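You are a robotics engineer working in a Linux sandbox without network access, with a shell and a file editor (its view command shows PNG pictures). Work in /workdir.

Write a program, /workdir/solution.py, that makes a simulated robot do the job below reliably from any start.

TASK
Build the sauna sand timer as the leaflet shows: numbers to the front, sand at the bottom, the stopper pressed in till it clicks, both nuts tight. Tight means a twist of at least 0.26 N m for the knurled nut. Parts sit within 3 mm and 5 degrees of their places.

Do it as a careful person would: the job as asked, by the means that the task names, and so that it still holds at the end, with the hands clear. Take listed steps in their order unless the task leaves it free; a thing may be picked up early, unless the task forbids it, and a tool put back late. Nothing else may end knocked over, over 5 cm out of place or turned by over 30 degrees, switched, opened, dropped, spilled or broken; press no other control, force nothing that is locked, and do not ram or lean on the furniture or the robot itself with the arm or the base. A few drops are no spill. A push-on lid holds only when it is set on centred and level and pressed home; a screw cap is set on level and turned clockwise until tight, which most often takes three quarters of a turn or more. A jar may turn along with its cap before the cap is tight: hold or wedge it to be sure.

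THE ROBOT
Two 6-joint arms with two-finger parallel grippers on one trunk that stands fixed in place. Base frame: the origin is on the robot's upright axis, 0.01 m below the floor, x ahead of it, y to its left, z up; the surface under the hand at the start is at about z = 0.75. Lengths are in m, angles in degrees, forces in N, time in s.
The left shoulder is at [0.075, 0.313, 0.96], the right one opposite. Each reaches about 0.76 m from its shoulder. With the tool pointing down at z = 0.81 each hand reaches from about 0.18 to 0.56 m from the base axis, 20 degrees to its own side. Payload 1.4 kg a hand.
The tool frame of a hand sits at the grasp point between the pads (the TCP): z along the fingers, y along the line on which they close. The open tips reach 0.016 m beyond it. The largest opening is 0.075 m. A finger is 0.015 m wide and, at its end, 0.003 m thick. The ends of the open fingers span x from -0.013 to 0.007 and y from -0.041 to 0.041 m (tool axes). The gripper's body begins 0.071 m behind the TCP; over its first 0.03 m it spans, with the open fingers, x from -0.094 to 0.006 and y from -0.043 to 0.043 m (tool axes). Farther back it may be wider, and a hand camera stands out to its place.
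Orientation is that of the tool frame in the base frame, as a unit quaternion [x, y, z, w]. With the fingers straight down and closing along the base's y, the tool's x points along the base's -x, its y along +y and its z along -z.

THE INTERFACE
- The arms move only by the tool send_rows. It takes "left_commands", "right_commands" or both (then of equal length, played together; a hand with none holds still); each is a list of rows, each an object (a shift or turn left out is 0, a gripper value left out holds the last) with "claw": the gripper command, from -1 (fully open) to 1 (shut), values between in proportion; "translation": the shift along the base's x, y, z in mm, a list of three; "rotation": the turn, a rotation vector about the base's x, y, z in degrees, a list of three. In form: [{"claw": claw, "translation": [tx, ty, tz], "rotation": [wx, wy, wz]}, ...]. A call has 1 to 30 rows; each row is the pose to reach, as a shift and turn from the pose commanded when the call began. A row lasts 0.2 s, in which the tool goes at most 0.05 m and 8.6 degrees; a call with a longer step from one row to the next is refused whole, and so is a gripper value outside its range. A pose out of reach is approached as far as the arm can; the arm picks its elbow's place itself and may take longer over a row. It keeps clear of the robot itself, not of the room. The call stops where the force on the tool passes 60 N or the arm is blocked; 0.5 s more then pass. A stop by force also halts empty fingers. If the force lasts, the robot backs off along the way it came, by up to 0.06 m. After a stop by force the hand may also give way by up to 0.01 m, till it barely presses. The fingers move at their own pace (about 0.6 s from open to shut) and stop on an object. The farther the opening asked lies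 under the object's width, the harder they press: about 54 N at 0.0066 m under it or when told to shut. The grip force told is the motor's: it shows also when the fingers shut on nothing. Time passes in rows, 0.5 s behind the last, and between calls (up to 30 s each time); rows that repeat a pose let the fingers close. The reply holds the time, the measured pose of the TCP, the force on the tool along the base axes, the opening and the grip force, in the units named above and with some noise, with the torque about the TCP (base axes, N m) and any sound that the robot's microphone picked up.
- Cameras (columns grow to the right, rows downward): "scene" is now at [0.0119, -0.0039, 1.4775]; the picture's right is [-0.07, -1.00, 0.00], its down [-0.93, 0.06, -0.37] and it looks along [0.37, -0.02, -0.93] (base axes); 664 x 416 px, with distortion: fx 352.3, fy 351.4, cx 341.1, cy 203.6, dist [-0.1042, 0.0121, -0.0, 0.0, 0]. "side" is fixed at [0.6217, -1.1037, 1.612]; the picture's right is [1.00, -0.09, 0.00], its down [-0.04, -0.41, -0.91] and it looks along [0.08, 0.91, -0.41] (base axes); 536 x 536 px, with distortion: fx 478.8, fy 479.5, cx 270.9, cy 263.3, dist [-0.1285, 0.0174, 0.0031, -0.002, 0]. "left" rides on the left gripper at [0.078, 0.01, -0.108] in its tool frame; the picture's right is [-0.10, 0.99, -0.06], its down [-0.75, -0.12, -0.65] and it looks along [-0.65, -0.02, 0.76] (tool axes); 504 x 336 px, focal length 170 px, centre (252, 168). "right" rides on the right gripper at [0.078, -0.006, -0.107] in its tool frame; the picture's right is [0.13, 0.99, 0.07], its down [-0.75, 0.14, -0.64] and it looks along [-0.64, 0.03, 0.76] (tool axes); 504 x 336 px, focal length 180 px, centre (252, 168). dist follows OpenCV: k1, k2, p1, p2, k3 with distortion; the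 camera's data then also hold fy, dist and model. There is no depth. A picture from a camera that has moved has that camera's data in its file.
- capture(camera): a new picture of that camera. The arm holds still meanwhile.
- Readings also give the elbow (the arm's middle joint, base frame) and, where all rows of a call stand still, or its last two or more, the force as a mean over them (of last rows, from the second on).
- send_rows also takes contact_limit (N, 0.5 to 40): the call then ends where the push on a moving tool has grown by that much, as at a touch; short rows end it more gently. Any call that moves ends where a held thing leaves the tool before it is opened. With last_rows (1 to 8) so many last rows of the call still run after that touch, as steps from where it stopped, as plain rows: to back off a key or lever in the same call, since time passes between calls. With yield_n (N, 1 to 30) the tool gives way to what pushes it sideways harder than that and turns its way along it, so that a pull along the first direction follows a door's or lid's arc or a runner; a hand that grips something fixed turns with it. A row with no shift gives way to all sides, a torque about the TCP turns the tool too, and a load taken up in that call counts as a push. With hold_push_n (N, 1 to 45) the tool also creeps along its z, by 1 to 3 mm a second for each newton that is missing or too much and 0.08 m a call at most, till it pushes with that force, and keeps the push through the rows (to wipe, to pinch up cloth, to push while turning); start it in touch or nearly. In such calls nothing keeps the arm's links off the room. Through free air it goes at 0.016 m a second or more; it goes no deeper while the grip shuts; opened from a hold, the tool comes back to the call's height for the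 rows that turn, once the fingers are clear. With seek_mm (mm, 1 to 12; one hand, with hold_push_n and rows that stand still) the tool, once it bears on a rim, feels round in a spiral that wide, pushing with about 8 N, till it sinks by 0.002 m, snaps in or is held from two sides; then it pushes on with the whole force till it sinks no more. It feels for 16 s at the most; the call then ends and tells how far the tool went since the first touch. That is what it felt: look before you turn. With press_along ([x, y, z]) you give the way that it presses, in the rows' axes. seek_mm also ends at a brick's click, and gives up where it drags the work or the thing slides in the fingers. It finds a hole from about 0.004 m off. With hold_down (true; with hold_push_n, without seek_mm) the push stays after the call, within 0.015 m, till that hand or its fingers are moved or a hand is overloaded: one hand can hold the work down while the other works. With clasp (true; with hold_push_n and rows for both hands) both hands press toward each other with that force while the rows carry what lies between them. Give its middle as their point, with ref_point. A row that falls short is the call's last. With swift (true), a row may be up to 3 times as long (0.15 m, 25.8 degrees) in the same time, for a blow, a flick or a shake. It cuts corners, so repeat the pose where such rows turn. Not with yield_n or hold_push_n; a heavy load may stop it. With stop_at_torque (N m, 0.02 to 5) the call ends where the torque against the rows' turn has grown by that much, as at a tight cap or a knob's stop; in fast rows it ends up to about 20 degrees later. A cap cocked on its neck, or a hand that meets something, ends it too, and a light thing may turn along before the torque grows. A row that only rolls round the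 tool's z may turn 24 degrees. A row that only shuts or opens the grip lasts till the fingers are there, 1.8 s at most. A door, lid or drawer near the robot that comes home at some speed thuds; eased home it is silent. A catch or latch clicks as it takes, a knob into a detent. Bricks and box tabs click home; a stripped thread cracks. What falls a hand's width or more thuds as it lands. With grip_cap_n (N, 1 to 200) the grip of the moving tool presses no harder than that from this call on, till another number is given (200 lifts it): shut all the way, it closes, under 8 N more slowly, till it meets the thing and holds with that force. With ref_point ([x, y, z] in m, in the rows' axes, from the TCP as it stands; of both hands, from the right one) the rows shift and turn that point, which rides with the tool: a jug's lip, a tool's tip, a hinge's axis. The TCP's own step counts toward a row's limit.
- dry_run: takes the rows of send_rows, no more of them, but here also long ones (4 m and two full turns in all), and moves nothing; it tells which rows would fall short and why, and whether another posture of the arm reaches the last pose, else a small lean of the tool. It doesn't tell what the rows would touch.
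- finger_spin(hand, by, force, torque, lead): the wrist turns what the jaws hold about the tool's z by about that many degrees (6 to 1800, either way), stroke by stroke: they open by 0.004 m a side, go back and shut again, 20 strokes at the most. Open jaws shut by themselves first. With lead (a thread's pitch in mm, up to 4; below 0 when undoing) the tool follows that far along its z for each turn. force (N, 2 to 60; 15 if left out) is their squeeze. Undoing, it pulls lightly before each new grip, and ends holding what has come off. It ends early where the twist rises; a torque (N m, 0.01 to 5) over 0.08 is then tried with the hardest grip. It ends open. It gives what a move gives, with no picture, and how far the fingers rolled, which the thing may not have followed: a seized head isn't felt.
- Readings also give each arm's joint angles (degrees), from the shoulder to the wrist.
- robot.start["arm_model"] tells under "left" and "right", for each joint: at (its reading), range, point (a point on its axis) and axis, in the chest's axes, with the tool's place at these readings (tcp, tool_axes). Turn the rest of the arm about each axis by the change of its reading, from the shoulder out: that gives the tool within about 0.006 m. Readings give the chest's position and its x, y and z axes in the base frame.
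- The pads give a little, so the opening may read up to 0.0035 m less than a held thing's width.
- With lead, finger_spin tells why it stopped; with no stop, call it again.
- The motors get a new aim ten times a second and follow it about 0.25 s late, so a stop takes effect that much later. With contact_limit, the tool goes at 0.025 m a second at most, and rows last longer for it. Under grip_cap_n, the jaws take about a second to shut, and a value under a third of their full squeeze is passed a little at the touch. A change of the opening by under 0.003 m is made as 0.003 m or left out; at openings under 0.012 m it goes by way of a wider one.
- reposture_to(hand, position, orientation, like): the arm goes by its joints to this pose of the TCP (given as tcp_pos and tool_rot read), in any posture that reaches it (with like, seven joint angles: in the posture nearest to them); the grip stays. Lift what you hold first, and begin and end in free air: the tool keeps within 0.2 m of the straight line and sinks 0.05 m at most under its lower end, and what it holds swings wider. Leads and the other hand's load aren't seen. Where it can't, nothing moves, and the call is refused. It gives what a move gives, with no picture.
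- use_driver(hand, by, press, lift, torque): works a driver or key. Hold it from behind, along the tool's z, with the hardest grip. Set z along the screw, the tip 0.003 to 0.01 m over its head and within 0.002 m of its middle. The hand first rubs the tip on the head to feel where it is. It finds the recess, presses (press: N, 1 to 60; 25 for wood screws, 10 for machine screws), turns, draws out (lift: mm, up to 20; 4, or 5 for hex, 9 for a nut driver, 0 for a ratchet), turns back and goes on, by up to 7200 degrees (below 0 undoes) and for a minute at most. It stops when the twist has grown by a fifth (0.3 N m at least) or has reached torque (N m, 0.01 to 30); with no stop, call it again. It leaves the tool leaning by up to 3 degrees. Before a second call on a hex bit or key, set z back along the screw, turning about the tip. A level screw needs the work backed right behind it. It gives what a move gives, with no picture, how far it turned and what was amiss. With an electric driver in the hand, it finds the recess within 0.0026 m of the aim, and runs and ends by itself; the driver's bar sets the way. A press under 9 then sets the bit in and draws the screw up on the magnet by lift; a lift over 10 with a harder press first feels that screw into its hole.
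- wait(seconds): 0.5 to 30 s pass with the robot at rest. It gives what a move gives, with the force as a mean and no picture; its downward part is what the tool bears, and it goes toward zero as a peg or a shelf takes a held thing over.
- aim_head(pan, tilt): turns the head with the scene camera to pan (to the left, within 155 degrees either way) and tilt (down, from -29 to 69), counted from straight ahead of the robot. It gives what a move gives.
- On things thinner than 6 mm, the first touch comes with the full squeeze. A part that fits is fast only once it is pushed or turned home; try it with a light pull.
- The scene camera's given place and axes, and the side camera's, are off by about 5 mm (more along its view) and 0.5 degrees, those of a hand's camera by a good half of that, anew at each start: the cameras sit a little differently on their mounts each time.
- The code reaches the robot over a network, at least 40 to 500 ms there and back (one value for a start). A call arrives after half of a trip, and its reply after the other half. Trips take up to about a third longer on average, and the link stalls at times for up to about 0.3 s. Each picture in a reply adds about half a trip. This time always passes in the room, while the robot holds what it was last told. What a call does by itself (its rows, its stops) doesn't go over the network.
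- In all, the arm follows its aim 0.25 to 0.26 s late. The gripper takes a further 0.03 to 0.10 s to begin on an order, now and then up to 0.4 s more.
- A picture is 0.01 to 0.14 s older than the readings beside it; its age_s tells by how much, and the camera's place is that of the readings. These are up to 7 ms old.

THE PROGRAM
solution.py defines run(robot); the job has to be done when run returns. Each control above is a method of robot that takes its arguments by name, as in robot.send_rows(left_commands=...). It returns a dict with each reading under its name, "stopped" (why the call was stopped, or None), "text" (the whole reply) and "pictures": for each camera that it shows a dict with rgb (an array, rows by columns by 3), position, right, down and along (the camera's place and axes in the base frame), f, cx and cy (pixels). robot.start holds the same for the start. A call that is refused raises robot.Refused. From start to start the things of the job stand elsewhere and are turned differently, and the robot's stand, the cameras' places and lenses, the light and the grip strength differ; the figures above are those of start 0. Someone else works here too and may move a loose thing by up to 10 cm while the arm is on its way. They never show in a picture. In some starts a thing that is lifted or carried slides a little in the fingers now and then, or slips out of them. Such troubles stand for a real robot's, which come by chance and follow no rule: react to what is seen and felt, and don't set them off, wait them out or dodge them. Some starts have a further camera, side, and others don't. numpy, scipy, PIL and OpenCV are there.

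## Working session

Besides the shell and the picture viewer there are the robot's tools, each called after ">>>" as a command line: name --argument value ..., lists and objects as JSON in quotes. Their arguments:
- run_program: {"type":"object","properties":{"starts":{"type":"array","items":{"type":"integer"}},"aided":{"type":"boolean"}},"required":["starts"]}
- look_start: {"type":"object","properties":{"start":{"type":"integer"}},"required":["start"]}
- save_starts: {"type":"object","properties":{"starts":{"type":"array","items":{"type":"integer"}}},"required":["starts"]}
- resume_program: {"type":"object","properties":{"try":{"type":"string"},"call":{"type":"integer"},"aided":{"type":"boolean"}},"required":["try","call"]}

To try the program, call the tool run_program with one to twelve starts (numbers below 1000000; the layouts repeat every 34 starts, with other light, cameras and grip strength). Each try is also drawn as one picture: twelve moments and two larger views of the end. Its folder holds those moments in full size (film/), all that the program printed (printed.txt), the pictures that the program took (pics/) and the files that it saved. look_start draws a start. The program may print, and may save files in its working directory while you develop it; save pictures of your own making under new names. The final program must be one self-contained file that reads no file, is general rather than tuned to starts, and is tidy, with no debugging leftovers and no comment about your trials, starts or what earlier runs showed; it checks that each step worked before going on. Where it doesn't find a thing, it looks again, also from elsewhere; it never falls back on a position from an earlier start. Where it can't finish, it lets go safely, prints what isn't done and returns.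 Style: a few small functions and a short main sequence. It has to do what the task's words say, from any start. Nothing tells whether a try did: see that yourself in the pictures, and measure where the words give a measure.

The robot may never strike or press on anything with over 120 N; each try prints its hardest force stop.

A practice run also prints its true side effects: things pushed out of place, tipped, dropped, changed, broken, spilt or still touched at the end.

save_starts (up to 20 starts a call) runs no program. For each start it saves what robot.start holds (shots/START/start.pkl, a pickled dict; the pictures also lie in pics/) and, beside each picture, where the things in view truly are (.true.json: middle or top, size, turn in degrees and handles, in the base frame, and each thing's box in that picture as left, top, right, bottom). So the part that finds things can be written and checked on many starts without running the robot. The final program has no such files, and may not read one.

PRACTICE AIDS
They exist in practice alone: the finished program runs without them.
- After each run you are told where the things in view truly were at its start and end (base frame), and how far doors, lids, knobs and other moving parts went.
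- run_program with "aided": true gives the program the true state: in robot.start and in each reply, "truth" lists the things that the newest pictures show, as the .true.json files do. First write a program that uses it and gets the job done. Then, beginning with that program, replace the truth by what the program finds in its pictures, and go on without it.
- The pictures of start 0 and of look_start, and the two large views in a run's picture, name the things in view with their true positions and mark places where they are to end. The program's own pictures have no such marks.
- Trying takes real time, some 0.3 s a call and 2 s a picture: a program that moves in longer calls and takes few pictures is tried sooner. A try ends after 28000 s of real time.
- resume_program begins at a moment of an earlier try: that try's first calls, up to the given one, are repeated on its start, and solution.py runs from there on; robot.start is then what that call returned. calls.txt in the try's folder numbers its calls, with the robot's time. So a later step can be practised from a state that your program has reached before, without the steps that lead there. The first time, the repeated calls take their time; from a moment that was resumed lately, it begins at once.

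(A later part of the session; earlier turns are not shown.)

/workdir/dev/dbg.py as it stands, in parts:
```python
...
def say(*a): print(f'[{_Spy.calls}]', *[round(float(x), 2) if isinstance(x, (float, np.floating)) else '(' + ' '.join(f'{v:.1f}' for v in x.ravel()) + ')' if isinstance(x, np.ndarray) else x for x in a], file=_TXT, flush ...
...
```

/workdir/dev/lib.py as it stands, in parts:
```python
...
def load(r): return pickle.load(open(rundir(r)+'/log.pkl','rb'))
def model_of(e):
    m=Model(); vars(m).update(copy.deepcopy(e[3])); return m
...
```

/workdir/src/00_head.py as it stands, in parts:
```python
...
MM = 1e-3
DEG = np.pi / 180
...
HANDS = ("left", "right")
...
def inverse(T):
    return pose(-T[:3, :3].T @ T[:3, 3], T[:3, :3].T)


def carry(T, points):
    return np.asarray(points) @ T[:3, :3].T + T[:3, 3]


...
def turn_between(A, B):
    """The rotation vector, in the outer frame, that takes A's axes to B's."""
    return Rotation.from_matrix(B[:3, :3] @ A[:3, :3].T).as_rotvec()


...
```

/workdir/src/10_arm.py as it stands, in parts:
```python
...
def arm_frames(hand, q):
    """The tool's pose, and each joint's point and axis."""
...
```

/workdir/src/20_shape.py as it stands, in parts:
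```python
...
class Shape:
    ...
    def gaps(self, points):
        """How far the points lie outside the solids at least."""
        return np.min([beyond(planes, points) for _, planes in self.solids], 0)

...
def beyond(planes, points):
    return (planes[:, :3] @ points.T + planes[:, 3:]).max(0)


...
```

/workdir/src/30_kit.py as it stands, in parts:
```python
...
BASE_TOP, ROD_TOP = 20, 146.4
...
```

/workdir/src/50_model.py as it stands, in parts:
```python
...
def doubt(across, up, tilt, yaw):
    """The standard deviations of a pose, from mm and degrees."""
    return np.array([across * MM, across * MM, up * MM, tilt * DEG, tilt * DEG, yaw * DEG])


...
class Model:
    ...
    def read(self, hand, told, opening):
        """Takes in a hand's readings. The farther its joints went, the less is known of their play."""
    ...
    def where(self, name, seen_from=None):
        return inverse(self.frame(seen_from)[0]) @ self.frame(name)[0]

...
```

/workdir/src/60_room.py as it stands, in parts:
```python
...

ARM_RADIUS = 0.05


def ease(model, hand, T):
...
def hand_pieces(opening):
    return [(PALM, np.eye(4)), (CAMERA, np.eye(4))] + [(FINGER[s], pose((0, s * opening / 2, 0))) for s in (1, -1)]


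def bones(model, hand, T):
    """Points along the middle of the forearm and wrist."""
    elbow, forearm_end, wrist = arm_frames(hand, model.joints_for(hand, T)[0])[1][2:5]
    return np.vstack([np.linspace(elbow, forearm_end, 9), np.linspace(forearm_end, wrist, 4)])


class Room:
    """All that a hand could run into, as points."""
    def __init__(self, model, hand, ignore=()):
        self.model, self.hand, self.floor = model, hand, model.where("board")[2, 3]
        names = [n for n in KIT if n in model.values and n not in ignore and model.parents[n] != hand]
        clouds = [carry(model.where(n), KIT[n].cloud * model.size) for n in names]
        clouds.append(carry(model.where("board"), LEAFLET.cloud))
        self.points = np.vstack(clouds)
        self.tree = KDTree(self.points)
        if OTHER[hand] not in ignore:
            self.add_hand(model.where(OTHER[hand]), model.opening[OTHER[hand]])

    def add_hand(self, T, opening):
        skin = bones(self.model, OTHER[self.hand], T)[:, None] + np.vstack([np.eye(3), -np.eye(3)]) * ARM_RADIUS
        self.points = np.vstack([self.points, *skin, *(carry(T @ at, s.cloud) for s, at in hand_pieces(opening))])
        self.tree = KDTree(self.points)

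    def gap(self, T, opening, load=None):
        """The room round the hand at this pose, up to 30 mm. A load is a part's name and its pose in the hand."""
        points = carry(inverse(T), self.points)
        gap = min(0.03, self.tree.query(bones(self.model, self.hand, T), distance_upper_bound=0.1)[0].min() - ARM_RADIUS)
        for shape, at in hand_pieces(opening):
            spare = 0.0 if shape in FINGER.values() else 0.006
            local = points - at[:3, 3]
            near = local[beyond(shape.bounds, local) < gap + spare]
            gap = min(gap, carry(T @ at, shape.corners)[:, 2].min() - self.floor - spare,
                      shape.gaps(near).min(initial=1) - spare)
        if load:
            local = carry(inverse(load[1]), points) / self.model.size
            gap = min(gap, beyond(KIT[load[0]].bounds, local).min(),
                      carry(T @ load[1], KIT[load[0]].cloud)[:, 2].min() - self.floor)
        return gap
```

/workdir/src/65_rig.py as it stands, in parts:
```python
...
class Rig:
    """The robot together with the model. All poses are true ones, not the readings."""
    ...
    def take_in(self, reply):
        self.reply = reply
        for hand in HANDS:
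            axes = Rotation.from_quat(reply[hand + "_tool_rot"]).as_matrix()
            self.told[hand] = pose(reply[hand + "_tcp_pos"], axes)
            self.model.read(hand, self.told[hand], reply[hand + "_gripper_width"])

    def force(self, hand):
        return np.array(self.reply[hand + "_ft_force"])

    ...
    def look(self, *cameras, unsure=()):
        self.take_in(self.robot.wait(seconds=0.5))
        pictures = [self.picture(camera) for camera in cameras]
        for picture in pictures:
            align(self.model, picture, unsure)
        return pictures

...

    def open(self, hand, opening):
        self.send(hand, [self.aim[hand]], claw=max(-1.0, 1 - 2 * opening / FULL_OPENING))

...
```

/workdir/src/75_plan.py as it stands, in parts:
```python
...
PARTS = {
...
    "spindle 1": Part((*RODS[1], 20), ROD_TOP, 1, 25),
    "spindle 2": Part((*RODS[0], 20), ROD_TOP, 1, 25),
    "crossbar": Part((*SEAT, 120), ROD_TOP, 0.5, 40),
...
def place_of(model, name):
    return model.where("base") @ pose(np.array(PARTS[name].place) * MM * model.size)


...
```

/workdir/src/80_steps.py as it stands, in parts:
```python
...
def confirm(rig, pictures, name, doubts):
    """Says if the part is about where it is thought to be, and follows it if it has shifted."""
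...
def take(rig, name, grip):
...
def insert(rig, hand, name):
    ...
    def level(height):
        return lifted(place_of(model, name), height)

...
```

```bash
cd /workdir && cat src/70_survey.py src/75_plan.py src/80_steps.py dev/m1.py dev/dbg.py dev/build.py
```

```text
# ---------------------------------------------------------------- the first look round

# Where on the board the kit keeps each part (mm), and how far from there to look first.
HOMES = {
    "glass": ((*GLASS_HOLDER, 2), 10), "scale": ((*SCALE_HOLDER, 1), 45), "crossbar": ((245, 97, 8), 45),
    "washer 1": ((*WASHER_PEGS[0], 8), 10), "washer 2": ((*WASHER_PEGS[1], 8), 10),
    "spindle 1": ((*SPINDLE_PEGS[1], 0), 45), "spindle 2": ((*SPINDLE_PEGS[0], 0), 45),
    "stopper": ((140, -40, 0), 80), "nut 1": ((260, -85, 0), 110), "nut 2": ((260, -85, 0), 110),
}


def find_board(rig):
    """Finds the board and the base with the head camera, and leaves the head turned to them."""
    for pan, tilt in ((5, 55), (25, 50), (-20, 50), (5, 40)):
        rig.take_in(rig.robot.aim_head(pan=pan, tilt=tilt))
        model, picture = rig.model.copy(), rig.picture("scene")
        ahead = turn(2, pan * DEG) @ pose((0.47, 0, 0.752)) @ turn(2, -np.pi / 2)
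        model.put("board", ahead, doubt(80, 8, 0, 10))
        model.put("base", pose(np.array((*JIG, 0)) * MM * model.size), doubt(1.5, 0, 0, 0.5), "board")
        find_mat(model, picture)
        if is_seen(model, [picture], "base"):
            align(model, picture)
            rig.model.adopt(model)
            return picture
    raise Trouble("the kit is nowhere to be seen")


def calibrate(rig, hand):
    """Learns how a hand and its camera really sit, from a few views of the board."""
    model = rig.model
    for index, (x, y, z, yaw, pitch) in enumerate(((200, -60, 230, 25, 70), (130, -30, 190, 55, 50),
                                                   (240, 0, 180, -5, 60))):
        view = tool_pose(np.array((-x * SIDE[hand], y, z)) * MM, (90 - yaw * SIDE[hand]) * DEG, pitch * DEG)
        rig.travel(hand, model.where("board") @ view)
        picture = rig.picture(hand)
        if index == 0:
            fingers = [name for name in FINGERS if name.startswith(hand)]
            model.fit([picture], fingers, step=model.search([picture], fingers))
            find_mat(model, picture)
        align(model, picture)


def survey(rig):
    for hand in HANDS:
        rig.drive(hand, rig.route(hand, PARKED[hand], PARKED[hand][2, 3]))
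    picture = find_board(rig)
    for name, (home, within) in HOMES.items():
        locate(rig.model, picture, name, np.array(home) * MM * rig.model.size, within * MM)
    for hand in ("right", "left"):
        calibrate(rig, hand)


# ---------------------------------------------------------------- choosing grips and views

# place: the part's foot in the base's frame (mm); rim: the height at which it meets its hole or rod;
# slack: how far above its place it is let go; squeeze: N.
Part = namedtuple("Part", "place rim slack squeeze")
PARTS = {
    "scale": Part((*SLOT, 8), BASE_TOP, 0, 35),
    "glass": Part((*SEAT, 8), BASE_TOP, 0, 20),
    "spindle 1": Part((*RODS[1], 20), ROD_TOP, 1, 25),
    "spindle 2": Part((*RODS[0], 20), ROD_TOP, 1, 25),
    "crossbar": Part((*SEAT, 120), ROD_TOP, 0.5, 40),
    "stopper": Part((*SEAT, 127), 134, 2, 25),
    "washer 1": Part((*RODS[0], 134), ROD_TOP, 4, 20),
    "washer 2": Part((*RODS[1], 134), ROD_TOP, 4, 20),
    "nut 1": Part((*RODS[0], 138.3), ROD_TOP, 4, 25),
    "nut 2": Part((*RODS[1], 138.3), ROD_TOP, 4, 25),
}

# Where a part can be pinched (mm), its width there, and the ways in which the hand may point (degrees).
ALL_ROUND = range(0, 360, 15)
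HOLDS = {
    "scale": [((0, 0, z), 50, [yaw]) for z in (90, 68, 46) for yaw in (90, 270)]
             + [((x, 0, z), 5, [yaw]) for z in (90, 55) for x, yaw in ((-8, 0), (8, 180))],
    "glass": [((0, 0, z), 26, ALL_ROUND) for z in (100, 108, 88, 22)],
    "spindle": [((0, 0, z), 21, ALL_ROUND) for z in (84, 50)],
    "crossbar": [((x, 0, 11.3), 44, [yaw]) for x in (0, 25, -25) for yaw in (0, 180)],
    "stopper": [((0, 0, 18.5), 34, ALL_ROUND)],
    "washer": [((0, 0, 7), 22.3, ALL_ROUND)],
    "nut": [((0, 0, 12), 26, ALL_ROUND)],
}
PITCHES = range(2, 91, 8)
PINCH = pose((0, 0, 0.008))
WIDE, AJAR = 0.016, 0.008

# The hand's pose in the part's frame where it takes the part and where it leaves it.
Grip = namedtuple("Grip", "score hand width take leave")


def place_of(model, name):
    return model.where("base") @ pose(np.array(PARTS[name].place) * MM * model.size)


def rim_height(model, name):
    """How far above its place the part meets its hole or rod."""
    return (PARTS[name].rim - PARTS[name].place[2]) * MM * model.size


def approach_of(model, name):
    """Where the part is held for a look before it goes in."""
    offset = (0, -0.015, 0.03) if PARTS[name].rim == BASE_TOP else (0, 0, 0.018)
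    return lifted(place_of(model, name), rim_height(model, name)) @ pose(offset)


def hover_height(model, name, at, T):
    """How far the hand has to rise from T till its fingertips are well above the part."""
    return max(0.02, carry(at, KIT[name].cloud * model.size)[:, 2].max() + 0.035 - T[2, 3])


def grip_families(model, name):
    """Sets of hand poses that are one and the same grip to the part, with how well each suits."""
    for (order, (point, width, yaws)), pitch in itertools.product(enumerate(HOLDS[kind(name)]), PITCHES):
        at = np.array(point) * MM * model.size
        yield (-0.004 * abs(pitch - 50) - 0.03 * order, width * MM * model.size,
               [tool_pose(at, yaw * DEG, pitch * DEG) @ inverse(PINCH) for yaw in yaws])


def easiest(room, grips, stops, opening):
    """The grip that best reaches the part at all these stops, the first being the tightest, and its score."""
    model, hand = room.model, room.hand

    def comfort(grip):
        first = ease(model, hand, stops[0] @ grip)
        if first < 0:
            return first
        lean = abs(model.joints_for(hand, stops[0] @ grip)[0][4] - np.pi / 2)
        return min(first, *(ease(model, hand, T @ grip) for T in stops[1:])) * (1 - 0.1 * lean)

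    best = (0.0, None)
    for bound, grip in sorted(((comfort(grip), grip) for grip in grips), key=lambda pair: -pair[0]):
        if bound <= best[0]:
            break
        if room.gap(stops[0] @ grip, opening) > 0.3 * MM:
            gap = min(room.gap(T @ grip, opening) for T in (lifted(stops[0], 0.006), between(*stops[:2], 0.4)))
            best = max(best, (bound * min(1, gap / 0.007), grip), key=lambda pair: pair[0])
    return best


def ways_to_take(model, hand, name):
    room, at = Room(model, hand, ignore=HANDS), model.where(name)
    for _, width, grips in grip_families(model, name):
        yield easiest(room, grips, [at, lifted(at, hover_height(model, name, at, at @ grips[0]))], width + WIDE)


def ways_to_leave(model, hand, name):
    room = Room(model, hand, ignore=(*HANDS, name))
    stops = [lifted(place_of(model, name), PARTS[name].slack * MM), approach_of(model, name)]
    for _, width, grips in grip_families(model, name):
        if name == "crossbar":
            grips = grips + [turn(2, np.pi) @ grip for grip in grips]
        yield easiest(room, grips, stops, width + AJAR)


def grips_for(model, hand, name):
    """The grips with which this hand can both take the part and put it in its place."""
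    ways = zip(grip_families(model, name), ways_to_take(model, hand, name), ways_to_leave(model, hand, name))
    return [Grip(min(taking[0], leaving[0]) * (1 + liking), hand, width, taking[1], leaving[1])
            for (liking, width, _), taking, leaving in ways if taking[0] and leaving[0]]


def spins_of(name):
    """The turns about its foot that leave a part as good as before."""
    if name == "scale":
        return [np.eye(4)]
    return [turn(2, yaw * DEG) for yaw in ((0, 180) if name == "crossbar" else ALL_ROUND)]


def spin_to_leave(model, hand, name):
    """How the held part is best turned in its place; None if this grip can't take it there."""
    held, room = model.values[name], Room(model, hand, ignore=HANDS)
    stops = [lifted(place_of(model, name), PARTS[name].slack * MM + 0.003), approach_of(model, name)]
    score, grip = easiest(room, [spin @ inverse(held) for spin in spins_of(name)], stops, model.opening[hand] + AJAR)
    return grip @ held if score else None


def watch_pose(model, hand, works, targets):
    """A pose from which this hand's camera sees the targets from the side while the other hand works."""
    model, room, worker = model.copy(), Room(model, hand), OTHER[hand]
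    for T in works:
        room.add_hand(T, model.opening[worker] + AJAR)
    model.joints[worker] = model.joints_for(worker, works[0])[0]
    focus, lens = np.mean(targets, 0), model.values[hand + " lens"][:3, 3]
    first_view = unit((focus - model.where(worker + " lens")[:3, 3])[:2])
    views = []
    for yaw, slope, distance, aside, above in itertools.product(
            np.arange(-100, 101, 15) * DEG, (12 * DEG, 32 * DEG), (0.14, 0.17, 0.21, 0.27),
            (-33 * DEG, 0, 33 * DEG), (5 * DEG, 22 * DEG)):
        eye = focus - distance * tool_pose(focus, yaw, slope)[:3, 2]
        across = abs(first_view @ (np.sin(yaw), -np.cos(yaw)))
        views.append((across / distance, eye, tool_pose(eye, yaw + aside, slope + 40 * DEG - above) @ pose(-lens)))
    best = (0.0, None)
    for bound, eye, T in sorted(views, key=lambda view: -view[0]):
        if bound <= best[0]:
            break
        if ease(model, hand, T) > 0.2 and room.gap(T, model.opening[hand]) > 0.025:
            model.joints[hand] = model.joints_for(hand, T)[0]
            best = max(best, (bound * np.mean(~model.hidden(eye, targets, ignore=KIT)) ** 2, T), key=lambda v: v[0])
    return best[1]


# ---------------------------------------------------------------- taking parts

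def confirm(rig, pictures, name, doubts):
    """Says if the part is about where it is thought to be, and follows it if it has shifted."""
    model = rig.model
    trial = refit(model, pictures, name, doubts)
    say('sight', name, sighting(model, pictures, name), sighting(trial, pictures, name))
    if is_seen(trial, pictures, name) and not sighting(trial, pictures, name) < sighting(model, pictures, name) + 0.08:
        model.adopt(trial)
    return is_seen(model, pictures, name)


def clasp(rig, hand, name, width):
    """Shuts the fingers on a part, which then rides with the hand, midway between them."""
    model = rig.model
    rig.shut(hand, PARTS[name].squeeze)
    say('width', width / MM, model.opening[hand] / MM, rig.reply[hand + '_finger_force'])
    if not -4 * MM < model.opening[hand] - width < 4 * MM:
        raise Trouble(f"the fingers missed the {name}")
    model.hang(name, hand)
    model.loosen(name, doubt(0.8, 0.5, 1.0, 0))


def take(rig, name, grip):
    model, hand = rig.model, grip.hand

    def goal(height):
        return lifted(model.where(name) @ grip.take, height)

    hover = hover_height(model, name, model.where(name), goal(0))
    rig.park(OTHER[hand])
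    rig.open(hand, grip.width + WIDE)
    rig.travel(hand, goal(hover))
    for height in (0.008, 0):
        if not confirm(rig, rig.look(hand), name, doubt(5, 0.5, 0.5, 3)):
            raise Trouble(f"the {name} is no longer there")
        rig.settle(hand, PINCH, goal(height) @ PINCH, 1.2 * MM + height / 2)
        say('off', (model.where(hand) - goal(height))[:3, 3] / MM)
    clasp(rig, hand, name, grip.width)
    rig.slide(hand, lifted(model.where(hand), 0.035), 0.005)
    confirm(rig, rig.look(hand), name, doubt(3, 3, 4, 2))


# ---------------------------------------------------------------- putting parts in

def watch(rig, hand, works, targets):
    """Brings this hand's camera beside the other hand's work. Gives the cameras to look with."""
    T = watch_pose(rig.model, hand, works, targets)
    if T is None:
        return [OTHER[hand]]
    rig.travel(hand, T)
    return [OTHER[hand], hand]


def lower(rig, hand, name, goal, stride):
    """Lowers the held part to a pose. Says if it got there, or met something on the way."""
    model, free = rig.model, rig.lag(hand)
    while True:
        miss = (goal - model.where(name))[:3, 3]
        say('   lower', miss / MM, rig.lag(hand) / MM, rig.force(hand))
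        if miss[2] > -1.5 * MM or rig.lag(hand) > free + 5 * MM:
            return miss[2] > -1.5 * MM
        drop = min(stride, max(2 * MM, -0.7 * miss[2]))
        rig.nudge(hand, model.values[name], np.append(0.5 * miss[:2] * (drop > 5 * MM), -drop))


def insert(rig, hand, name):
    model = rig.model
    spin, rim = spin_to_leave(model, hand, name), rim_height(model, name)

    def goal(at):
        return at @ spin @ inverse(model.values[name])

    def level(height):
        return lifted(place_of(model, name), height)

    def state():
        E = inverse(place_of(model, name)) @ model.where(name) @ inverse(spin)
        return E[:3, 3] / MM, turn_between(np.eye(4), E) / DEG, rig.force(hand)

    rig.travel(hand, goal(approach_of(model, name)))
    ring = np.vstack([circle(12, z, sides=6) for z in (-8, 5, 20)]) * MM
    cameras = watch(rig, OTHER[hand], [goal(level(rim)), goal(level(0))], carry(level(rim), ring))
    confirm(rig, rig.look(*cameras), name, doubt(3, 3, 4, 2))
    say('held', model.values[name][:3, 3] / MM, *state())
    for attempt in range(6):
        rig.settle(hand, model.values[name], level(rim + 0.010) @ spin, 1.5 * MM)
        for height in (0.005, 0.003, 0.003, 0.003):
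            confirm(rig, rig.look(*cameras), name, doubt(3, 3, 4, 2))
            say('held', model.values[name][:3, 3] / MM, *state())
            if rig.settle(hand, model.values[name], level(rim + height) @ spin, 0.5 * MM) and height < 0.004:
                break
        if lower(rig, hand, name, level(rim - 0.004) @ spin, 3 * MM):
            break
        rig.look(*cameras)
        say('STUCK', rim / MM, *state())
        rig.hop(hand, PINCH, 0.02 * UP)
        model.loosen("base", doubt(0.5, 0, 0, 0.3))
        model.loosen(name, doubt(0.3, 0.3, 0.3, 0))
    else:
        raise Trouble("stuck")
    rig.look(*cameras)
    say('seen', *state())
    lower(rig, hand, name, level(PARTS[name].slack * MM) @ spin, 25 * MM)
    model.hang(name, "base")
    rig.open(hand, model.opening[hand] + AJAR)
    rig.slide(hand, lifted(model.where(hand), 0.01 + hover_height(model, name, model.where(name), model.where(hand))), 0.006)
    model.put(name, pose(np.array(PARTS[name].place) * MM * model.size) @ spin, doubt(0.5, 3, 0.7, 0.3), "base")
    model.loosen("base", doubt(0.7, 0, 0, 0.4))
    confirm(rig, rig.look(*cameras), name, doubt(1, 5, 2, 1))
    say('placed', model.values[name][:3, 3] / MM / model.size, 'base', model.values['base'][:3, 3] / MM)


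def mount(rig, name):
    hand = "left" if rig.model.values[name][0, 3] < 0 else "right"
    take(rig, name, max(grips_for(rig.model, hand, name), key=lambda g: g.score))
    insert(rig, hand, name)


def run(robot):
    rig = Rig(robot)
    if 'board' not in rig.model.values: survey(rig)
    for name in PARTS:
        if rig.model.parents[name] in HANDS: insert(rig, rig.model.parents[name], name)
        elif rig.model.parents[name] != 'base': mount(rig, name)

# ---- practice harness
import pickle, time, traceback, base64, zlib, os
np.set_printoptions(precision=2, suppress=True, linewidth=200)
_LOG = []; _TXT = open('log.txt', 'w')
def say(*a): print(f'[{_Spy.calls}]', *[round(float(x), 2) if isinstance(x, (float, np.floating)) else '(' + ' '.join(f'{v:.1f}' for v in x.ravel()) + ')' if isinstance(x, np.ndarray) else x for x in a], file=_TXT, flush=True)
class _Spy:
    calls = 0
    def __init__(s, robot): s.r = robot; s.start = robot.start; s.Refused = robot.Refused
    def __getattr__(s, n):
        def f(**kw):
            o = getattr(s.r, n)(**kw); _Spy.calls += 1
            _LOG.append(('call', _Spy.calls, n, kw, dict(o)))
            if n != 'capture':
                extra = [l for l in o['text'].split('\n') if not l.startswith(('clock', 'left_', 'right_', 'chest', 'head pan', 'left joints', 'right joints', 'truth'))]
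                if extra: say('TEXT', extra)
            return o
        return f
_RIG = [None]
def snap(tag):
    rig = _RIG[0]; d = {k: v for k, v in vars(rig).items() if k not in ('robot', 'model', 'reply')}
    _LOG.append(('snap', _Spy.calls, tag, copy.deepcopy(vars(rig.model)), copy.deepcopy(d)))
_send = Rig.send
def _s(self, *a, **k):
    snap('send'); return _send(self, *a, **k)
Rig.send = _s
_pic = Rig.picture
def _p(self, *a, **k):
    snap('pic'); return _pic(self, *a, **k)
Rig.picture = _p
_init = Rig.__init__
def _i(self, robot):
    _init(self, robot); _RIG[0] = self
    if _STATE:
        _Spy.calls, m, d = pickle.loads(zlib.decompress(base64.b64decode(_STATE))); vars(self.model).update(m); vars(self).update(d); self.take_in(robot.start)
Rig.__init__ = _i
def _trace(name):
    g = globals()[name]
    def f(*a, **k):
        args = [x for x in a if isinstance(x, str)]; t = time.process_time(); snap(name + ' ' + ' '.join(args)); say('>', name, *args)
        try: r = g(*a, **k)
        except Trouble as e: say('!', name, *args, e); raise
        if isinstance(r, (bool, np.bool_)): say('<', name, *args, r)
        return r
    globals()[name] = f
for _n in _TRACE:
    if _n in globals(): _trace(_n)
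_run = run
def run(robot):
    _LOG.append(('call', 0, 'start', {}, dict(robot.start)))
    try: _run(_Spy(robot))
    except Exception: say(traceback.format_exc()); print(traceback.format_exc()[-600:])
    finally:
        snap('end'); say('cpu', round(time.process_time())); pickle.dump(_LOG, open('log.pkl', 'wb'))
# build.py [final] | [extra.py] [resume RUN CALL]
import sys,glob,pickle,zlib,base64,re
a=sys.argv[1:]; s=''.join(open(f).read() for f in sorted(glob.glob('/workdir/src/*.py')))
if 'final' in a:
    s=re.sub(r'^ *say\(.*\n','',s,flags=re.M).rstrip()+'\n'
else:
    for f in a:
        if f.endswith('.py'): s+='\n'+open(f).read()
    st=''
    if 'resume' in a:
        run,c=a[a.index('resume')+1:][:2]; L=pickle.load(open(f'/workdir/runs/{run}/log.pkl','rb'))
        e=[x for x in L if x[0]=='snap' and x[1]==int(c) and x[2] not in('send','pic')] or [x for x in L if x[0]=='snap' and x[1]==int(c)]
        st=base64.b64encode(zlib.compress(pickle.dumps((e[0][1],e[0][3],e[0][4])))).decode(); print('state',e[0][2])
    s+=f'\n_STATE={st!r}\n_TRACE="survey locate calibrate mount take hand_over insert let_go press_stopper tighten find confirm watch set_down".split()\n'+open('/workdir/dev/dbg.py').read()
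open('/workdir/solution.py','w').write(s); compile(s,'s','exec')
```

```bash
cd /workdir && ls runs | tail -8; cat dev/brief.sh dev/show.py dev/lib.py; grep -v settle runs/019_*29/log.txt | head -90
```

```text
016_start28
016_start29
017_start28
017_start29
018_start28
018_start29
019_start28
019_start29
for s in "$@"; do d=$(ls -d /workdir/runs/*_start$s | tail -1); echo == $d; grep -v -e locate -e confirm -e sight -e settle -e 'lower' -e ' off ' -e '> watch' -e '> take' -e held -e '^ ' -e calibrate -e '> insert' -e width -e '^$' $d/log.txt | cut -c1-170 ; done
# show.py RUN first last [thing[:z_mm] zoom] [raw]  -> pics/b.png
from lib import *
a=[x for x in sys.argv[1:] if x not in('raw','both')]; L=load(a[0]); ims=[];lab=[]
for c,pic,s,tr in views(L):
    if int(a[1])<=c<=int(a[2]):
        m=model_of(s); p=pic()
        for names in ([['mat'],m.things()] if 'both' in sys.argv else [['mat']] if 'raw' in sys.argv else [m.things()]):
            if len(a)>3:
                n,*z=a[3].split(':'); at=np.array([float(x) for x in (['0','0']+z)[-3:]])*MM if z else KIT[n].middle
                ims.append(draw(m,p,names,float(a[4]),(carry(m.where(n),at*m.size),(360,360))))
            else: ims.append(cv2.resize(draw(m,p,names,1.4),(705,470)))
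            lab.append(f'{c} {p.camera}')
mont(ims,4 if len(a)>3 else 2,'/workdir/pics/b.png',lab)
import sys; sys.path.insert(0,'/workdir/dev')
from u import *
import time
say=print
for _f in sorted(glob.glob('/workdir/src/*.py')): exec(compile(open(_f).read(),_f,'exec'))
def tpose(o,h): return pose(o[h+'_tcp_pos'],Rotation.from_quat(o[h+'_tool_rot']).as_matrix())
def draw(m,p,names,s=3,box=None):
    im=cv2.resize((255*(p.rgb[...,::-1]/255)**.7).astype(np.uint8),None,fx=s,fy=s,interpolation=cv2.INTER_CUBIC)
    for o in m.outlines([p],names):
        for u in o.uv: cv2.circle(im,tuple((((u+.5)*s-.5)*16).astype(int)),8,(255,0,255),-1,cv2.LINE_AA,4)
    if box is not None:
        c=p.project(carry(inverse(m.camera_frame(p)[0]),box[0]))*s; im=cv2.getRectSubPix(im,box[1],tuple(np.round(c)+.5))
    return im if p.camera=='scene' else im[::-1,::-1].copy()

def rundir(r): return sorted(glob.glob(f'/workdir/runs/{r}'))[-1] if '_' in r else sorted(glob.glob(f'/workdir/runs/*_start{r}'))[-1]
def load(r): return pickle.load(open(rundir(r)+'/log.pkl','rb'))
def model_of(e):
    m=Model(); vars(m).update(copy.deepcopy(e[3])); return m
def views(L):
    "call number, picture, and the model as it was when the arm next moved"
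    for i,e in enumerate(L):
        if e[0]=='call' and e[2]=='capture':
            s=next(x for x in L[i:] if x[0]=='snap' and x[2] in('send','end'))
            yield e[1],(lambda e=e:Picture(e[3]['camera'],e[4]['pictures'][e[3]['camera']])),s,e[4].get('truth')
def true_err(m,TT):
    out={}
    for n in KIT:
        c=[T for t,T in TT.items() if kind(t)==kind(n)]
        if n in m.values and c and n not in('board','base'):
            E=m.where(n,'base'); out[n]=min(((E[:3,3]-(inverse(TT['base'])@T)[:3,3])*1000 for T in c),key=np.linalg.norm)
    return out
[0] > survey
[4] > locate glass
[4] < locate glass True
[4] > locate scale
[4] < locate scale True
[4] > locate crossbar
[4] < locate crossbar True
[4] > locate washer 1
[4] < locate washer 1 True
[4] > locate washer 2
[4] < locate washer 2 True
[4] > locate spindle 1
[4] < locate spindle 1 True
[4] > locate spindle 2
[4] < locate spindle 2 True
[4] > locate stopper
[4] < locate stopper True
[4] > locate nut 1
[4] < locate nut 1 True
[4] > locate nut 2
[4] < locate nut 2 True
[4] > calibrate right
[10] > calibrate left
[16] > mount scale
[16] > take scale
[21] > confirm scale
[21] sight scale 0.7 0.71
[21] < confirm scale True
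[26] off (0.5 1.0 0.4)
[28] > confirm scale
[28] sight scale 0.73 0.67
[28] < confirm scale True
[30] off (-0.5 -0.2 0.4)
[31] width 46.86 45.8 31.7
[34] > confirm scale
[34] sight scale 0.77 0.71
[34] < confirm scale True
[34] > insert left scale
[36] > watch right
[40] > confirm scale
[40] sight scale 0.6 0.7
[40] < confirm scale True
[40] held (52.2 0.3 71.1) (-1.6 -9.6 48.7) (2.9 -0.2 -3.6) (0.3 0.6 1.5)
[48] > confirm scale
[48] sight scale 0.58 0.6
[48] < confirm scale True
[48] held (52.0 0.3 71.3) (-0.5 -0.2 20.9) (0.2 0.1 -0.0) (-0.3 0.1 0.8)
[57] > confirm scale
[57] sight scale 0.6 0.61
[57] < confirm scale True
[57] held (51.8 0.2 71.4) (0.1 -1.0 15.0) (0.3 -0.3 -0.1) (-0.4 -0.7 0.1)
[64] > confirm scale
[64] sight scale 0.59 0.56
[64] < confirm scale True
[64] held (51.8 0.2 71.4) (-0.4 -0.3 13.0) (0.3 -0.3 0.1) (0.1 -0.4 0.1)
[64]    lower (0.3 -0.4 -5.8) 6.11 (0.1 -0.4 0.1)
[65]    lower (-0.6 0.3 -4.8) 7.99 (-0.3 0.9 0.3)
[66]    lower (-2.5 1.3 -4.1) 10.25 (-0.5 0.3 0.8)
[67]    lower (-4.1 2.5 -4.2) 13.1 (-0.2 0.5 0.9)
[70] STUCK 11.2 (2.4 4.2 11.7) (1.1 -0.8 0.0) (-0.8 -0.2 1.1)
[76] > confirm scale
[76] sight scale 0.59 0.59
[76] < confirm scale True
[76] held (51.4 0.1 71.8) (-1.0 0.8 20.2) (0.6 -0.3 0.1) (-0.4 -0.3 0.2)
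[99] > confirm scale
[99] sight scale 0.59 0.59
[99] < confirm scale True
[99] held (51.5 0.1 71.7) (0.0 -0.3 16.4) (0.1 -0.1 -0.0) (-0.3 0.4 0.6)
[116] > confirm scale
[116] sight scale 0.58 0.56
[116] < confirm scale True
[116] held (51.5 0.2 71.7) (-0.9 -0.5 12.2) (0.1 0.2 -0.0) (-0.3 -0.8 0.6)
[131] > confirm scale
[131] sight scale 0.58 0.55
[131] < confirm scale True
[131] held (51.5 0.2 71.7) (-0.7 -0.7 12.6) (0.1 0.1 0.1) (0.2 0.8 0.0)
[136]    lower (0.3 -0.0 -6.9) 8.84 (0.8 -0.3 0.8)
[137]    lower (-0.1 0.2 -3.5) 8.43 (0.8 -0.1 1.4)
[138]    lower (-0.6 0.3 -3.1) 10.41 (0.3 -0.4 1.0)
[139]    lower (-0.6 0.3 -2.9) 12.42 (-1.0 0.3 2.0)
[140]    lower (-0.8 0.5 -2.6) 14.1 (-1.1 0.0 4.5)
[143] STUCK 11.2 (0.3 0.3 10.0) (0.3 -0.0 -0.3) (-1.1 -0.2 4.2)
[148] > confirm scale
[148] sight scale 0.57 0.57
[148] < confirm scale True
[148] held (51.3 0.1 71.9) (0.5 -0.3 21.1) (0.4 -0.0 -0.6) (-0.1 0.2 1.2)
[158] > confirm scale
[158] sight scale 0.57 0.56
[158] < confirm scale True
[158] held (51.4 0.1 71.8) (-0.3 0.0 17.1) (-0.0 0.3 -0.3) (0.6 0.2 1.3)
```

View /workdir/start0/pics/000_scene.png

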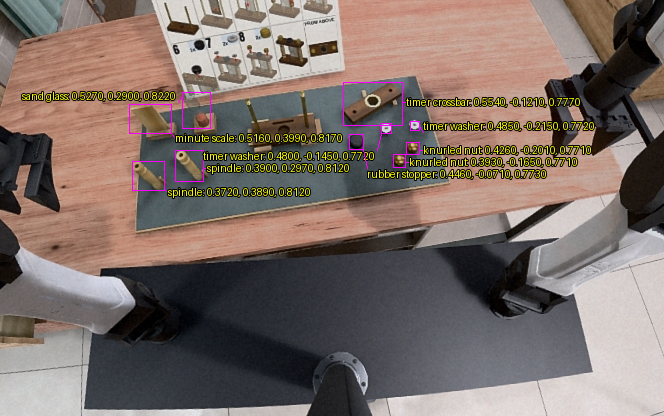

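```bash
cd /workdir/dev && export OMP_NUM_THREADS=1 OPENBLAS_NUM_THREADS=1 && grep STUCK ../runs/019_start29/log.txt; python show.py 29 141 143 base:0:20:20 5 both
```

```text
[70] STUCK 11.2 (2.4 4.2 11.7) (1.1 -0.8 0.0) (-0.8 -0.2 1.1)
[143] STUCK 11.2 (0.3 0.3 10.0) (0.3 -0.0 -0.3) (-1.1 -0.2 4.2)
[172] STUCK 11.2 (0.3 0.1 10.3) (0.1 0.1 -0.2) (-1.1 -1.0 3.7)
[197] STUCK 11.2 (0.7 0.4 10.6) (0.2 -0.1 0.1) (-0.8 -0.3 4.0)
[222] STUCK 11.2 (0.5 0.3 10.5) (0.2 -0.4 0.3) (-1.5 -0.4 5.6)
[244] STUCK 11.2 (0.5 0.4 10.2) (0.1 -0.1 -0.1) (-1.8 -0.5 5.9)
```

View /workdir/pics/b.png

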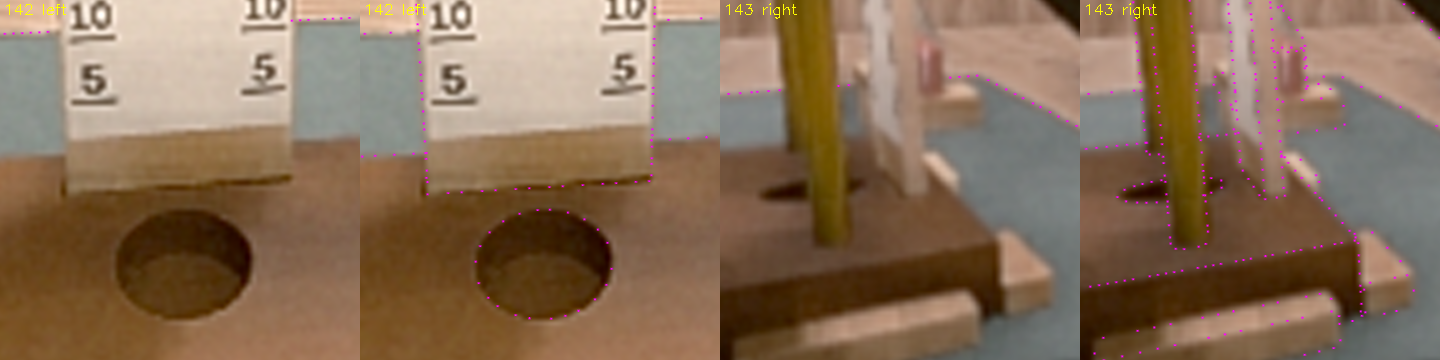

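```bash
cd /workdir && grep -l seek dev/*.py old/* 2>/dev/null; cat > dev/m3.py <<'EOF'
def run(robot):
    rig = Rig(robot); model = rig.model; hand, name = 'left', 'scale'
    def state():
        E = inverse(place_of(model, name)) @ model.where(name)
        return E[:3, 3] / MM, turn_between(np.eye(4), E) / DEG, rig.force(hand)
    say(*state())
    t = rig.reply['clock']
    rig.take_in(robot.send_rows(left_commands=[{}] * 3, hold_push_n=4, seek_mm=2, press_along=[0, 0, -1]))
    say(*state(), rig.reply['clock'] - t)
    confirm(rig, rig.look(*HANDS), name, doubt(3, 3, 4, 2))
    say(*state())
EOF
python dev/build.py dev/m3.py resume 019_start29 143
```

```text
state send
```

>>> resume_program --try "019_start29" --call 143 --aided true

```text
start 29: the program ran to its end; ended at 206 s after 4 calls; force stops 0; side effects: timer scale is still touched; picture: runs/020_start29/film.png
truly, at the start (base frame, m): minute scale middle [0.56, 0.296, 0.799], turned -93.0 degrees; sand glass middle [0.553, 0.194, 0.804], turned 150.0 degrees; spindle middle [0.422, 0.316, 0.794], turned 42.0 degrees; spindle middle [0.404, 0.207, 0.794], turned 136.0 degrees; timer crossbar middle [0.545, -0.206, 0.762], turned -60.0 degrees; timer washer middle [0.447, -0.202, 0.757], turned -79.0 degrees; timer washer middle [0.445, -0.268, 0.757], turned 115.0 degrees; rubber stopper middle [0.418, -0.076, 0.759], turned 150.0 degrees; knurled nut middle [0.362, -0.173, 0.756], turned -134.0 degrees; knurled nut middle [0.326, -0.28, 0.756], turned 142.0 degrees; timer base middle [0.49, 0.02, 0.816], turned -93.0 degrees; sand timer kit board middle [0.46, 0.022, 0.756], turned -93.0 degrees
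truly, at the end (base frame, m): minute scale middle [0.508, 0.019, 0.805], turned -92.0 degrees; sand glass middle [0.553, 0.194, 0.804], turned 150.0 degrees; spindle middle [0.422, 0.315, 0.794], turned 42.0 degrees; spindle middle [0.404, 0.207, 0.794], turned 136.0 degrees; timer crossbar middle [0.545, -0.206, 0.762], turned -60.0 degrees; timer washer middle [0.447, -0.202, 0.757], turned -79.0 degrees; timer washer middle [0.445, -0.268, 0.757], turned 115.0 degrees; rubber stopper middle [0.418, -0.076, 0.759], turned 150.0 degrees; knurled nut middle [0.362, -0.173, 0.756], turned -134.0 degrees; knurled nut middle [0.326, -0.28, 0.756], turned 142.0 degrees; timer base middle [0.49, 0.02, 0.816], turned -92.0 degrees; sand timer kit board middle [0.46, 0.022, 0.756], turned -93.0 degrees; timer leaflet middle [0.788, 0.091, 0.869], turned -84.0 degrees; sauna pail kit board middle [0.455, 0.022, 0.48], turned -93.0 degrees; pail handle middle [0.349, -0.199, 0.491], turned -93.0 degrees; dowel cap middle [0.349, -0.006, 0.487], turned -93.0 degrees
```

```bash
cd /workdir && cat $(ls -d runs/* | tail -1)/log.txt
```

```text
[143] (0.4 0.3 10.1) (0.3 -0.0 -0.3) (-1.0 -0.1 3.6)
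[144] TEXT ['the left tool went since the first touch: [-0.0007, 0.0003, -0.0096]', 'stopped in row 3 (left hand): it sank and bears again, or is held from two sides; the commanded pose is now the measured one']
[144] (-0.1 1.1 1.3) (0.9 -0.1 -0.6) (0.5 0.2 1.8) 5.0
[147] > confirm scale
[147] sight scale 0.51 0.54
[147] < confirm scale True
[147] (0.1 0.2 0.4) (0.8 -0.1 -0.8) (-0.6 0.2 2.2)
[147] cpu 1
```

```bash
cd /workdir/dev && export OMP_NUM_THREADS=1 OPENBLAS_NUM_THREADS=1 && tail -32 ../runs/019_start28/log.txt | grep -v settle | cut -c1-250; cat gaps.py; cat > /tmp/a.py <<'EOF'
import sys; sys.path.insert(0,'/workdir/dev')
from lib import *
L=load('019_start28')
s=[e for e in L if e[0]=='snap'][-1]; m=model_of(s)
B=inverse(m.where('base'))
for h in HANDS:
    T=m.where(h); print(h,(B@T)[:3,3]/MM,(B@T)[:3,2],(B@T)[:3,0], m.joints[h]/DEG)
    print(carry(B,arm_frames(h,m.joints[h])[1]).round(3))
print(Room(m,'left').gap(m.where('left'),m.opening['left']))
P={h:[carry(m.where(h)@at,s.cloud) for s,at in hand_pieces(m.opening[h])]+[bones(m,h,m.where(h))] for h in HANDS}
for i,a in enumerate(P['left']): print([round(KDTree(a).query(b)[0].min()*1000) for b in P['right']])
EOF
python /tmp/a.py
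```

```text
                                            ~~~~~^^^^^^^^^^^
  File "solution.py", line 1448, in f
    try: r = g(*a, **k)
             ~^^^^^^^^^
  File "solution.py", line 1395, in mount
    insert(rig, hand, name)
    ~~~~~~^^^^^^^^^^^^^^^^^
  File "solution.py", line 1448, in f
    try: r = g(*a, **k)
             ~^^^^^^^^^
  File "solution.py", line 1361, in insert
    cameras = watch(rig, OTHER[hand], [goal(level(rim)), goal(level(0))], carry(level(rim), ring))
  File "solution.py", line 1448, in f
    try: r = g(*a, **k)
             ~^^^^^^^^^
  File "solution.py", line 1329, in watch
    rig.travel(hand, T)
    ~~~~~~~~~~^^^^^^^^^
  File "solution.py", line 1064, in travel
    self.drive(hand, min(routes, key=lambda route: route[0])[1])
    ~~~~~~~~~~^^^^^^^^^^^^^^^^^^^^^^^^^^^^^^^^^^^^^^^^^^^^^^^^^^
  File "solution.py", line 966, in drive
    self.send(hand, [arm_frames(hand, joints)[0] for joints in path])
    ~~~~~~~~~^^^^^^^^^^^^^^^^^^^^^^^^^^^^^^^^^^^^^^^^^^^^^^^^^^^^^^^^
  File "solution.py", line 1432, in _s
    snap('send'); return _send(self, *a, **k)
                         ~~~~~^^^^^^^^^^^^^^^
  File "solution.py", line 962, in send
    raise Trouble(self.reply["stopped"] or f"the {hand} hand fell short")
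<run_path>.Trouble: the left hand fell short

[293] cpu 37
# gaps.py RUN first last : room along the commanded rows
from lib import *
L=load(sys.argv[1]); snap=None
for e in L:
    if e[0]=='snap' and e[2]=='send': snap=e; aim=dict(e[4]['aim'])
    if e[0]=='call' and e[2]=='send_rows' and int(sys.argv[2])<=e[1]<=int(sys.argv[3]):
        h='left' if 'left_commands' in e[3] else 'right'; m=model_of(snap); room=Room(m,h); s=aim[h]; out=[]
        B=inverse(m.where('board'))
        for r in e[3][h+'_commands']:
            A=pose(s[:3,3]+np.array(r['translation'])*MM,Rotation.from_rotvec(np.array(r['rotation'])*DEG).as_matrix()@s[:3,:3])
            T=m.hand_at(h,joint_angles(h,A)[0]); out.append((room.gap(T,m.opening[h])*1000,carry(B@T,(0,0,0))*1000,carry(B@T,(.088,0,-.115))*1000))
        aim[h]=A; i=np.argmin([o[0] for o in out])
        print(e[1],e[4]['clock'],h,[int(o[0]) for o in out],'tcp',out[i][1].round(),'cam',out[i][2].round(),'end',out[-1][1].round(),out[-1][2].round(),e[4][h+'_joint angles'])
left [-43.3809 -90.2093 248.5196] [-0.1559  0.6066 -0.7796] [ 0.1129 -0.7731 -0.6241] [ 48.1595  17.4514  82.1322  60.7033 121.1944  49.2398]
[[-0.294 -0.411  0.206]
 [-0.279 -0.397  0.206]
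 [-0.223 -0.342  0.458]
 [-0.042 -0.166  0.476]
 [-0.024 -0.149  0.406]
 [-0.024 -0.149  0.406]]
right [-15.7004   0.6117 168.8216] [-0.6289 -0.0019 -0.7775] [ 0.7773 -0.0219 -0.6287] [ 31.4941  37.2468  71.3544  47.75    60.3248 -50.1888]
[[ 0.306 -0.386  0.206]
 [ 0.295 -0.369  0.206]
 [ 0.206 -0.237  0.416]
 [ 0.065 -0.028  0.395]
 [ 0.049 -0.003  0.327]
 [ 0.049 -0.003  0.327]]
0.019550512662985402
[47, 100, 84, 120, 65]
[111, 166, 130, 188, 142]
[37, 125, 46, 106, 127]
[28, 95, 32, 97, 82]
[143, 202, 172, 219, 143]
```

View /workdir/runs/019_start28/film.png

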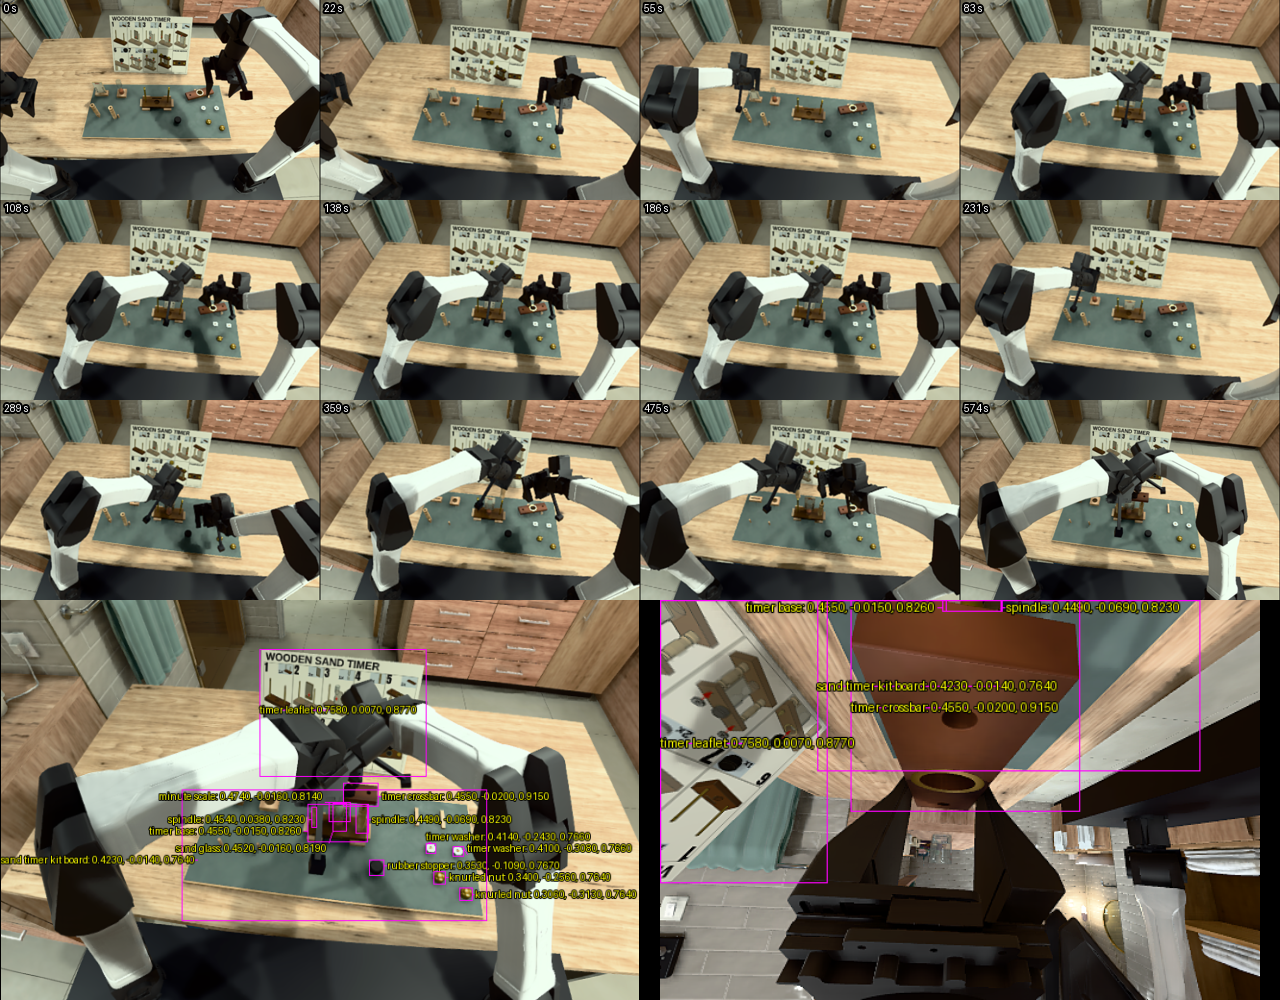

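```bash
cd /workdir && python - <<'EOF'
import re
def sub(f,a,b):
    s=open(f).read(); assert a in s,(f,a); open(f,'w').write(s.replace(a,b))
f='src/60_room.py'
sub(f,"ARM_RADIUS = 0.05\n","ARM_RADIUS = 0.05\nHANDS_APART = 0.03\n")
sub(f,"""        self.points = np.vstack(clouds)
        self.tree = KDTree(self.points)
""","""        self.points = np.vstack(clouds)
        self.padding, self.tree = np.zeros(len(self.points)), KDTree(self.points)
""")
sub(f,"""hand_pieces(opening))])
        self.tree""","""hand_pieces(opening))])
        self.padding = np.append(self.padding, np.full(len(self.points) - len(self.padding), HANDS_APART))
        self.tree""")
sub(f,"""        gap = min(0.03, self.tree.query(bones(self.model, self.hand, T), distance_upper_bound=0.1)[0].min() - ARM_RADIUS)
""","""        distances, nearest = self.tree.query(bones(self.model, self.hand, T), distance_upper_bound=0.12)
        gap = min(0.03, (distances - self.padding.take(nearest, mode="clip")).min() - ARM_RADIUS)
""")
sub(f,"""            near = local[beyond(shape.bounds, local) < gap + spare]
""","""            near = beyond(shape.bounds, local) - self.padding < gap + spare
""")
sub(f,"shape.gaps(near).min(initial=1) - spare)","(shape.gaps(local[near]) - self.padding[near]).min(initial=1) - spare)")
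f='src/65_rig.py'
sub(f,'''    def open(self, hand''','''    def seek(self, hand, reach):
        """Feels round for the hole under the held part."""
        self.take_in(self.robot.send_rows(**{hand + "_commands": [{}] * 3}, hold_push_n=4, seek_mm=reach / MM,
                                          press_along=[0, 0, -1]))
        self.aim[hand] = self.told[hand]

    def open(self, hand''')
f='src/80_steps.py'
sub(f,"""        say('STUCK', rim / MM, *state())
""","""        say('STUCK', rim / MM, *state())
        if PARTS[name].rim < ROD_TOP:
            rig.seek(hand, 2.5 * MM)
            say('SOUGHT', *state())
            if (model.where(name) - level(rim))[2, 3] < -3 * MM:
                break
""")
EOF
cat > dev/ed.py <<'EOF'
def sub(f,a,b):
    f='/workdir/src/'+[x for x in __import__('os').listdir('/workdir/src') if f in x][0] if '/' not in f else f
    s=open(f).read(); assert s.count(a)==1,(f,s.count(a),a); open(f,'w').write(s.replace(a,b))
EOF
python dev/build.py dev/m1.py resume 019_start28 269
```

```text
state confirm spindle 2
```

>>> resume_program --try "019_start28" --call 269 --aided true

```text
start 28: the program ran to its end; ended at 1345 s after 462 calls; force stops 0; side effects: timer washer1 is still touched; picture: runs/021_start28/film.png
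truly, at the start (base frame, m): minute scale middle [0.522, 0.269, 0.808], turned -91.0 degrees; sand glass middle [0.517, 0.164, 0.813], turned -154.0 degrees; spindle middle [0.4, 0.273, 0.804], turned -122.0 degrees; spindle middle [0.384, 0.189, 0.804], turned -145.0 degrees; timer crossbar middle [0.499, -0.237, 0.77], turned 105.0 degrees; timer washer middle [0.414, -0.243, 0.766], turned -67.0 degrees; timer washer middle [0.41, -0.308, 0.766], turned 87.0 degrees; rubber stopper middle [0.353, -0.109, 0.767], turned 134.0 degrees; knurled nut middle [0.34, -0.256, 0.764], turned -21.0 degrees; knurled nut middle [0.306, -0.313, 0.764], turned -179.0 degrees; timer base middle [0.455, -0.015, 0.826], turned -93.0 degrees; sand timer kit board middle [0.423, -0.014, 0.764], turned -93.0 degrees
truly, at the end (base frame, m): minute scale middle [0.475, -0.015, 0.814], turned -93.0 degrees; sand glass middle [0.453, -0.015, 0.819], turned -169.0 degrees; spindle middle [0.455, 0.039, 0.823], turned -149.0 degrees; spindle middle [0.449, -0.068, 0.823], turned -159.0 degrees; timer crossbar middle [0.452, -0.015, 0.877], turned -93.0 degrees; timer washer middle [0.455, 0.04, 0.886], turned -39.0 degrees; timer washer middle [0.454, -0.064, 0.911], turned 121.0 degrees; rubber stopper middle [0.452, -0.015, 0.889], turned 134.0 degrees; knurled nut middle [0.34, -0.256, 0.764], turned -21.0 degrees; knurled nut middle [0.306, -0.313, 0.764], turned -179.0 degrees; timer base middle [0.455, -0.014, 0.826], turned -93.0 degrees; sand timer kit board middle [0.423, -0.013, 0.764], turned -93.0 degrees; timer leaflet middle [0.758, 0.007, 0.877], turned -95.0 degrees
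line 1472, in run
    try: _run(_Spy(robot))
         ~~~~^^^^^^^^^^^^^
  File "solution.py", line 1418, in run
    elif rig.model.parents[name] != 'base': mount(rig, name)
                                            ~~~~~^^^^^^^^^^^
  File "solution.py", line 1462, in f
    try: r = g(*a, **k)
             ~^^^^^^^^^
  File "solution.py", line 1409, in mount
    insert(rig, hand, name)
    ~~~~~~^^^^^^^^^^^^^^^^^
  File "solution.py", line 1462, in f
    try: r = g(*a, **k)
             ~^^^^^^^^^
  File "solution.py", line 1393, in insert
    raise Trouble("stuck")
<run_path>.Trouble: stuck
```

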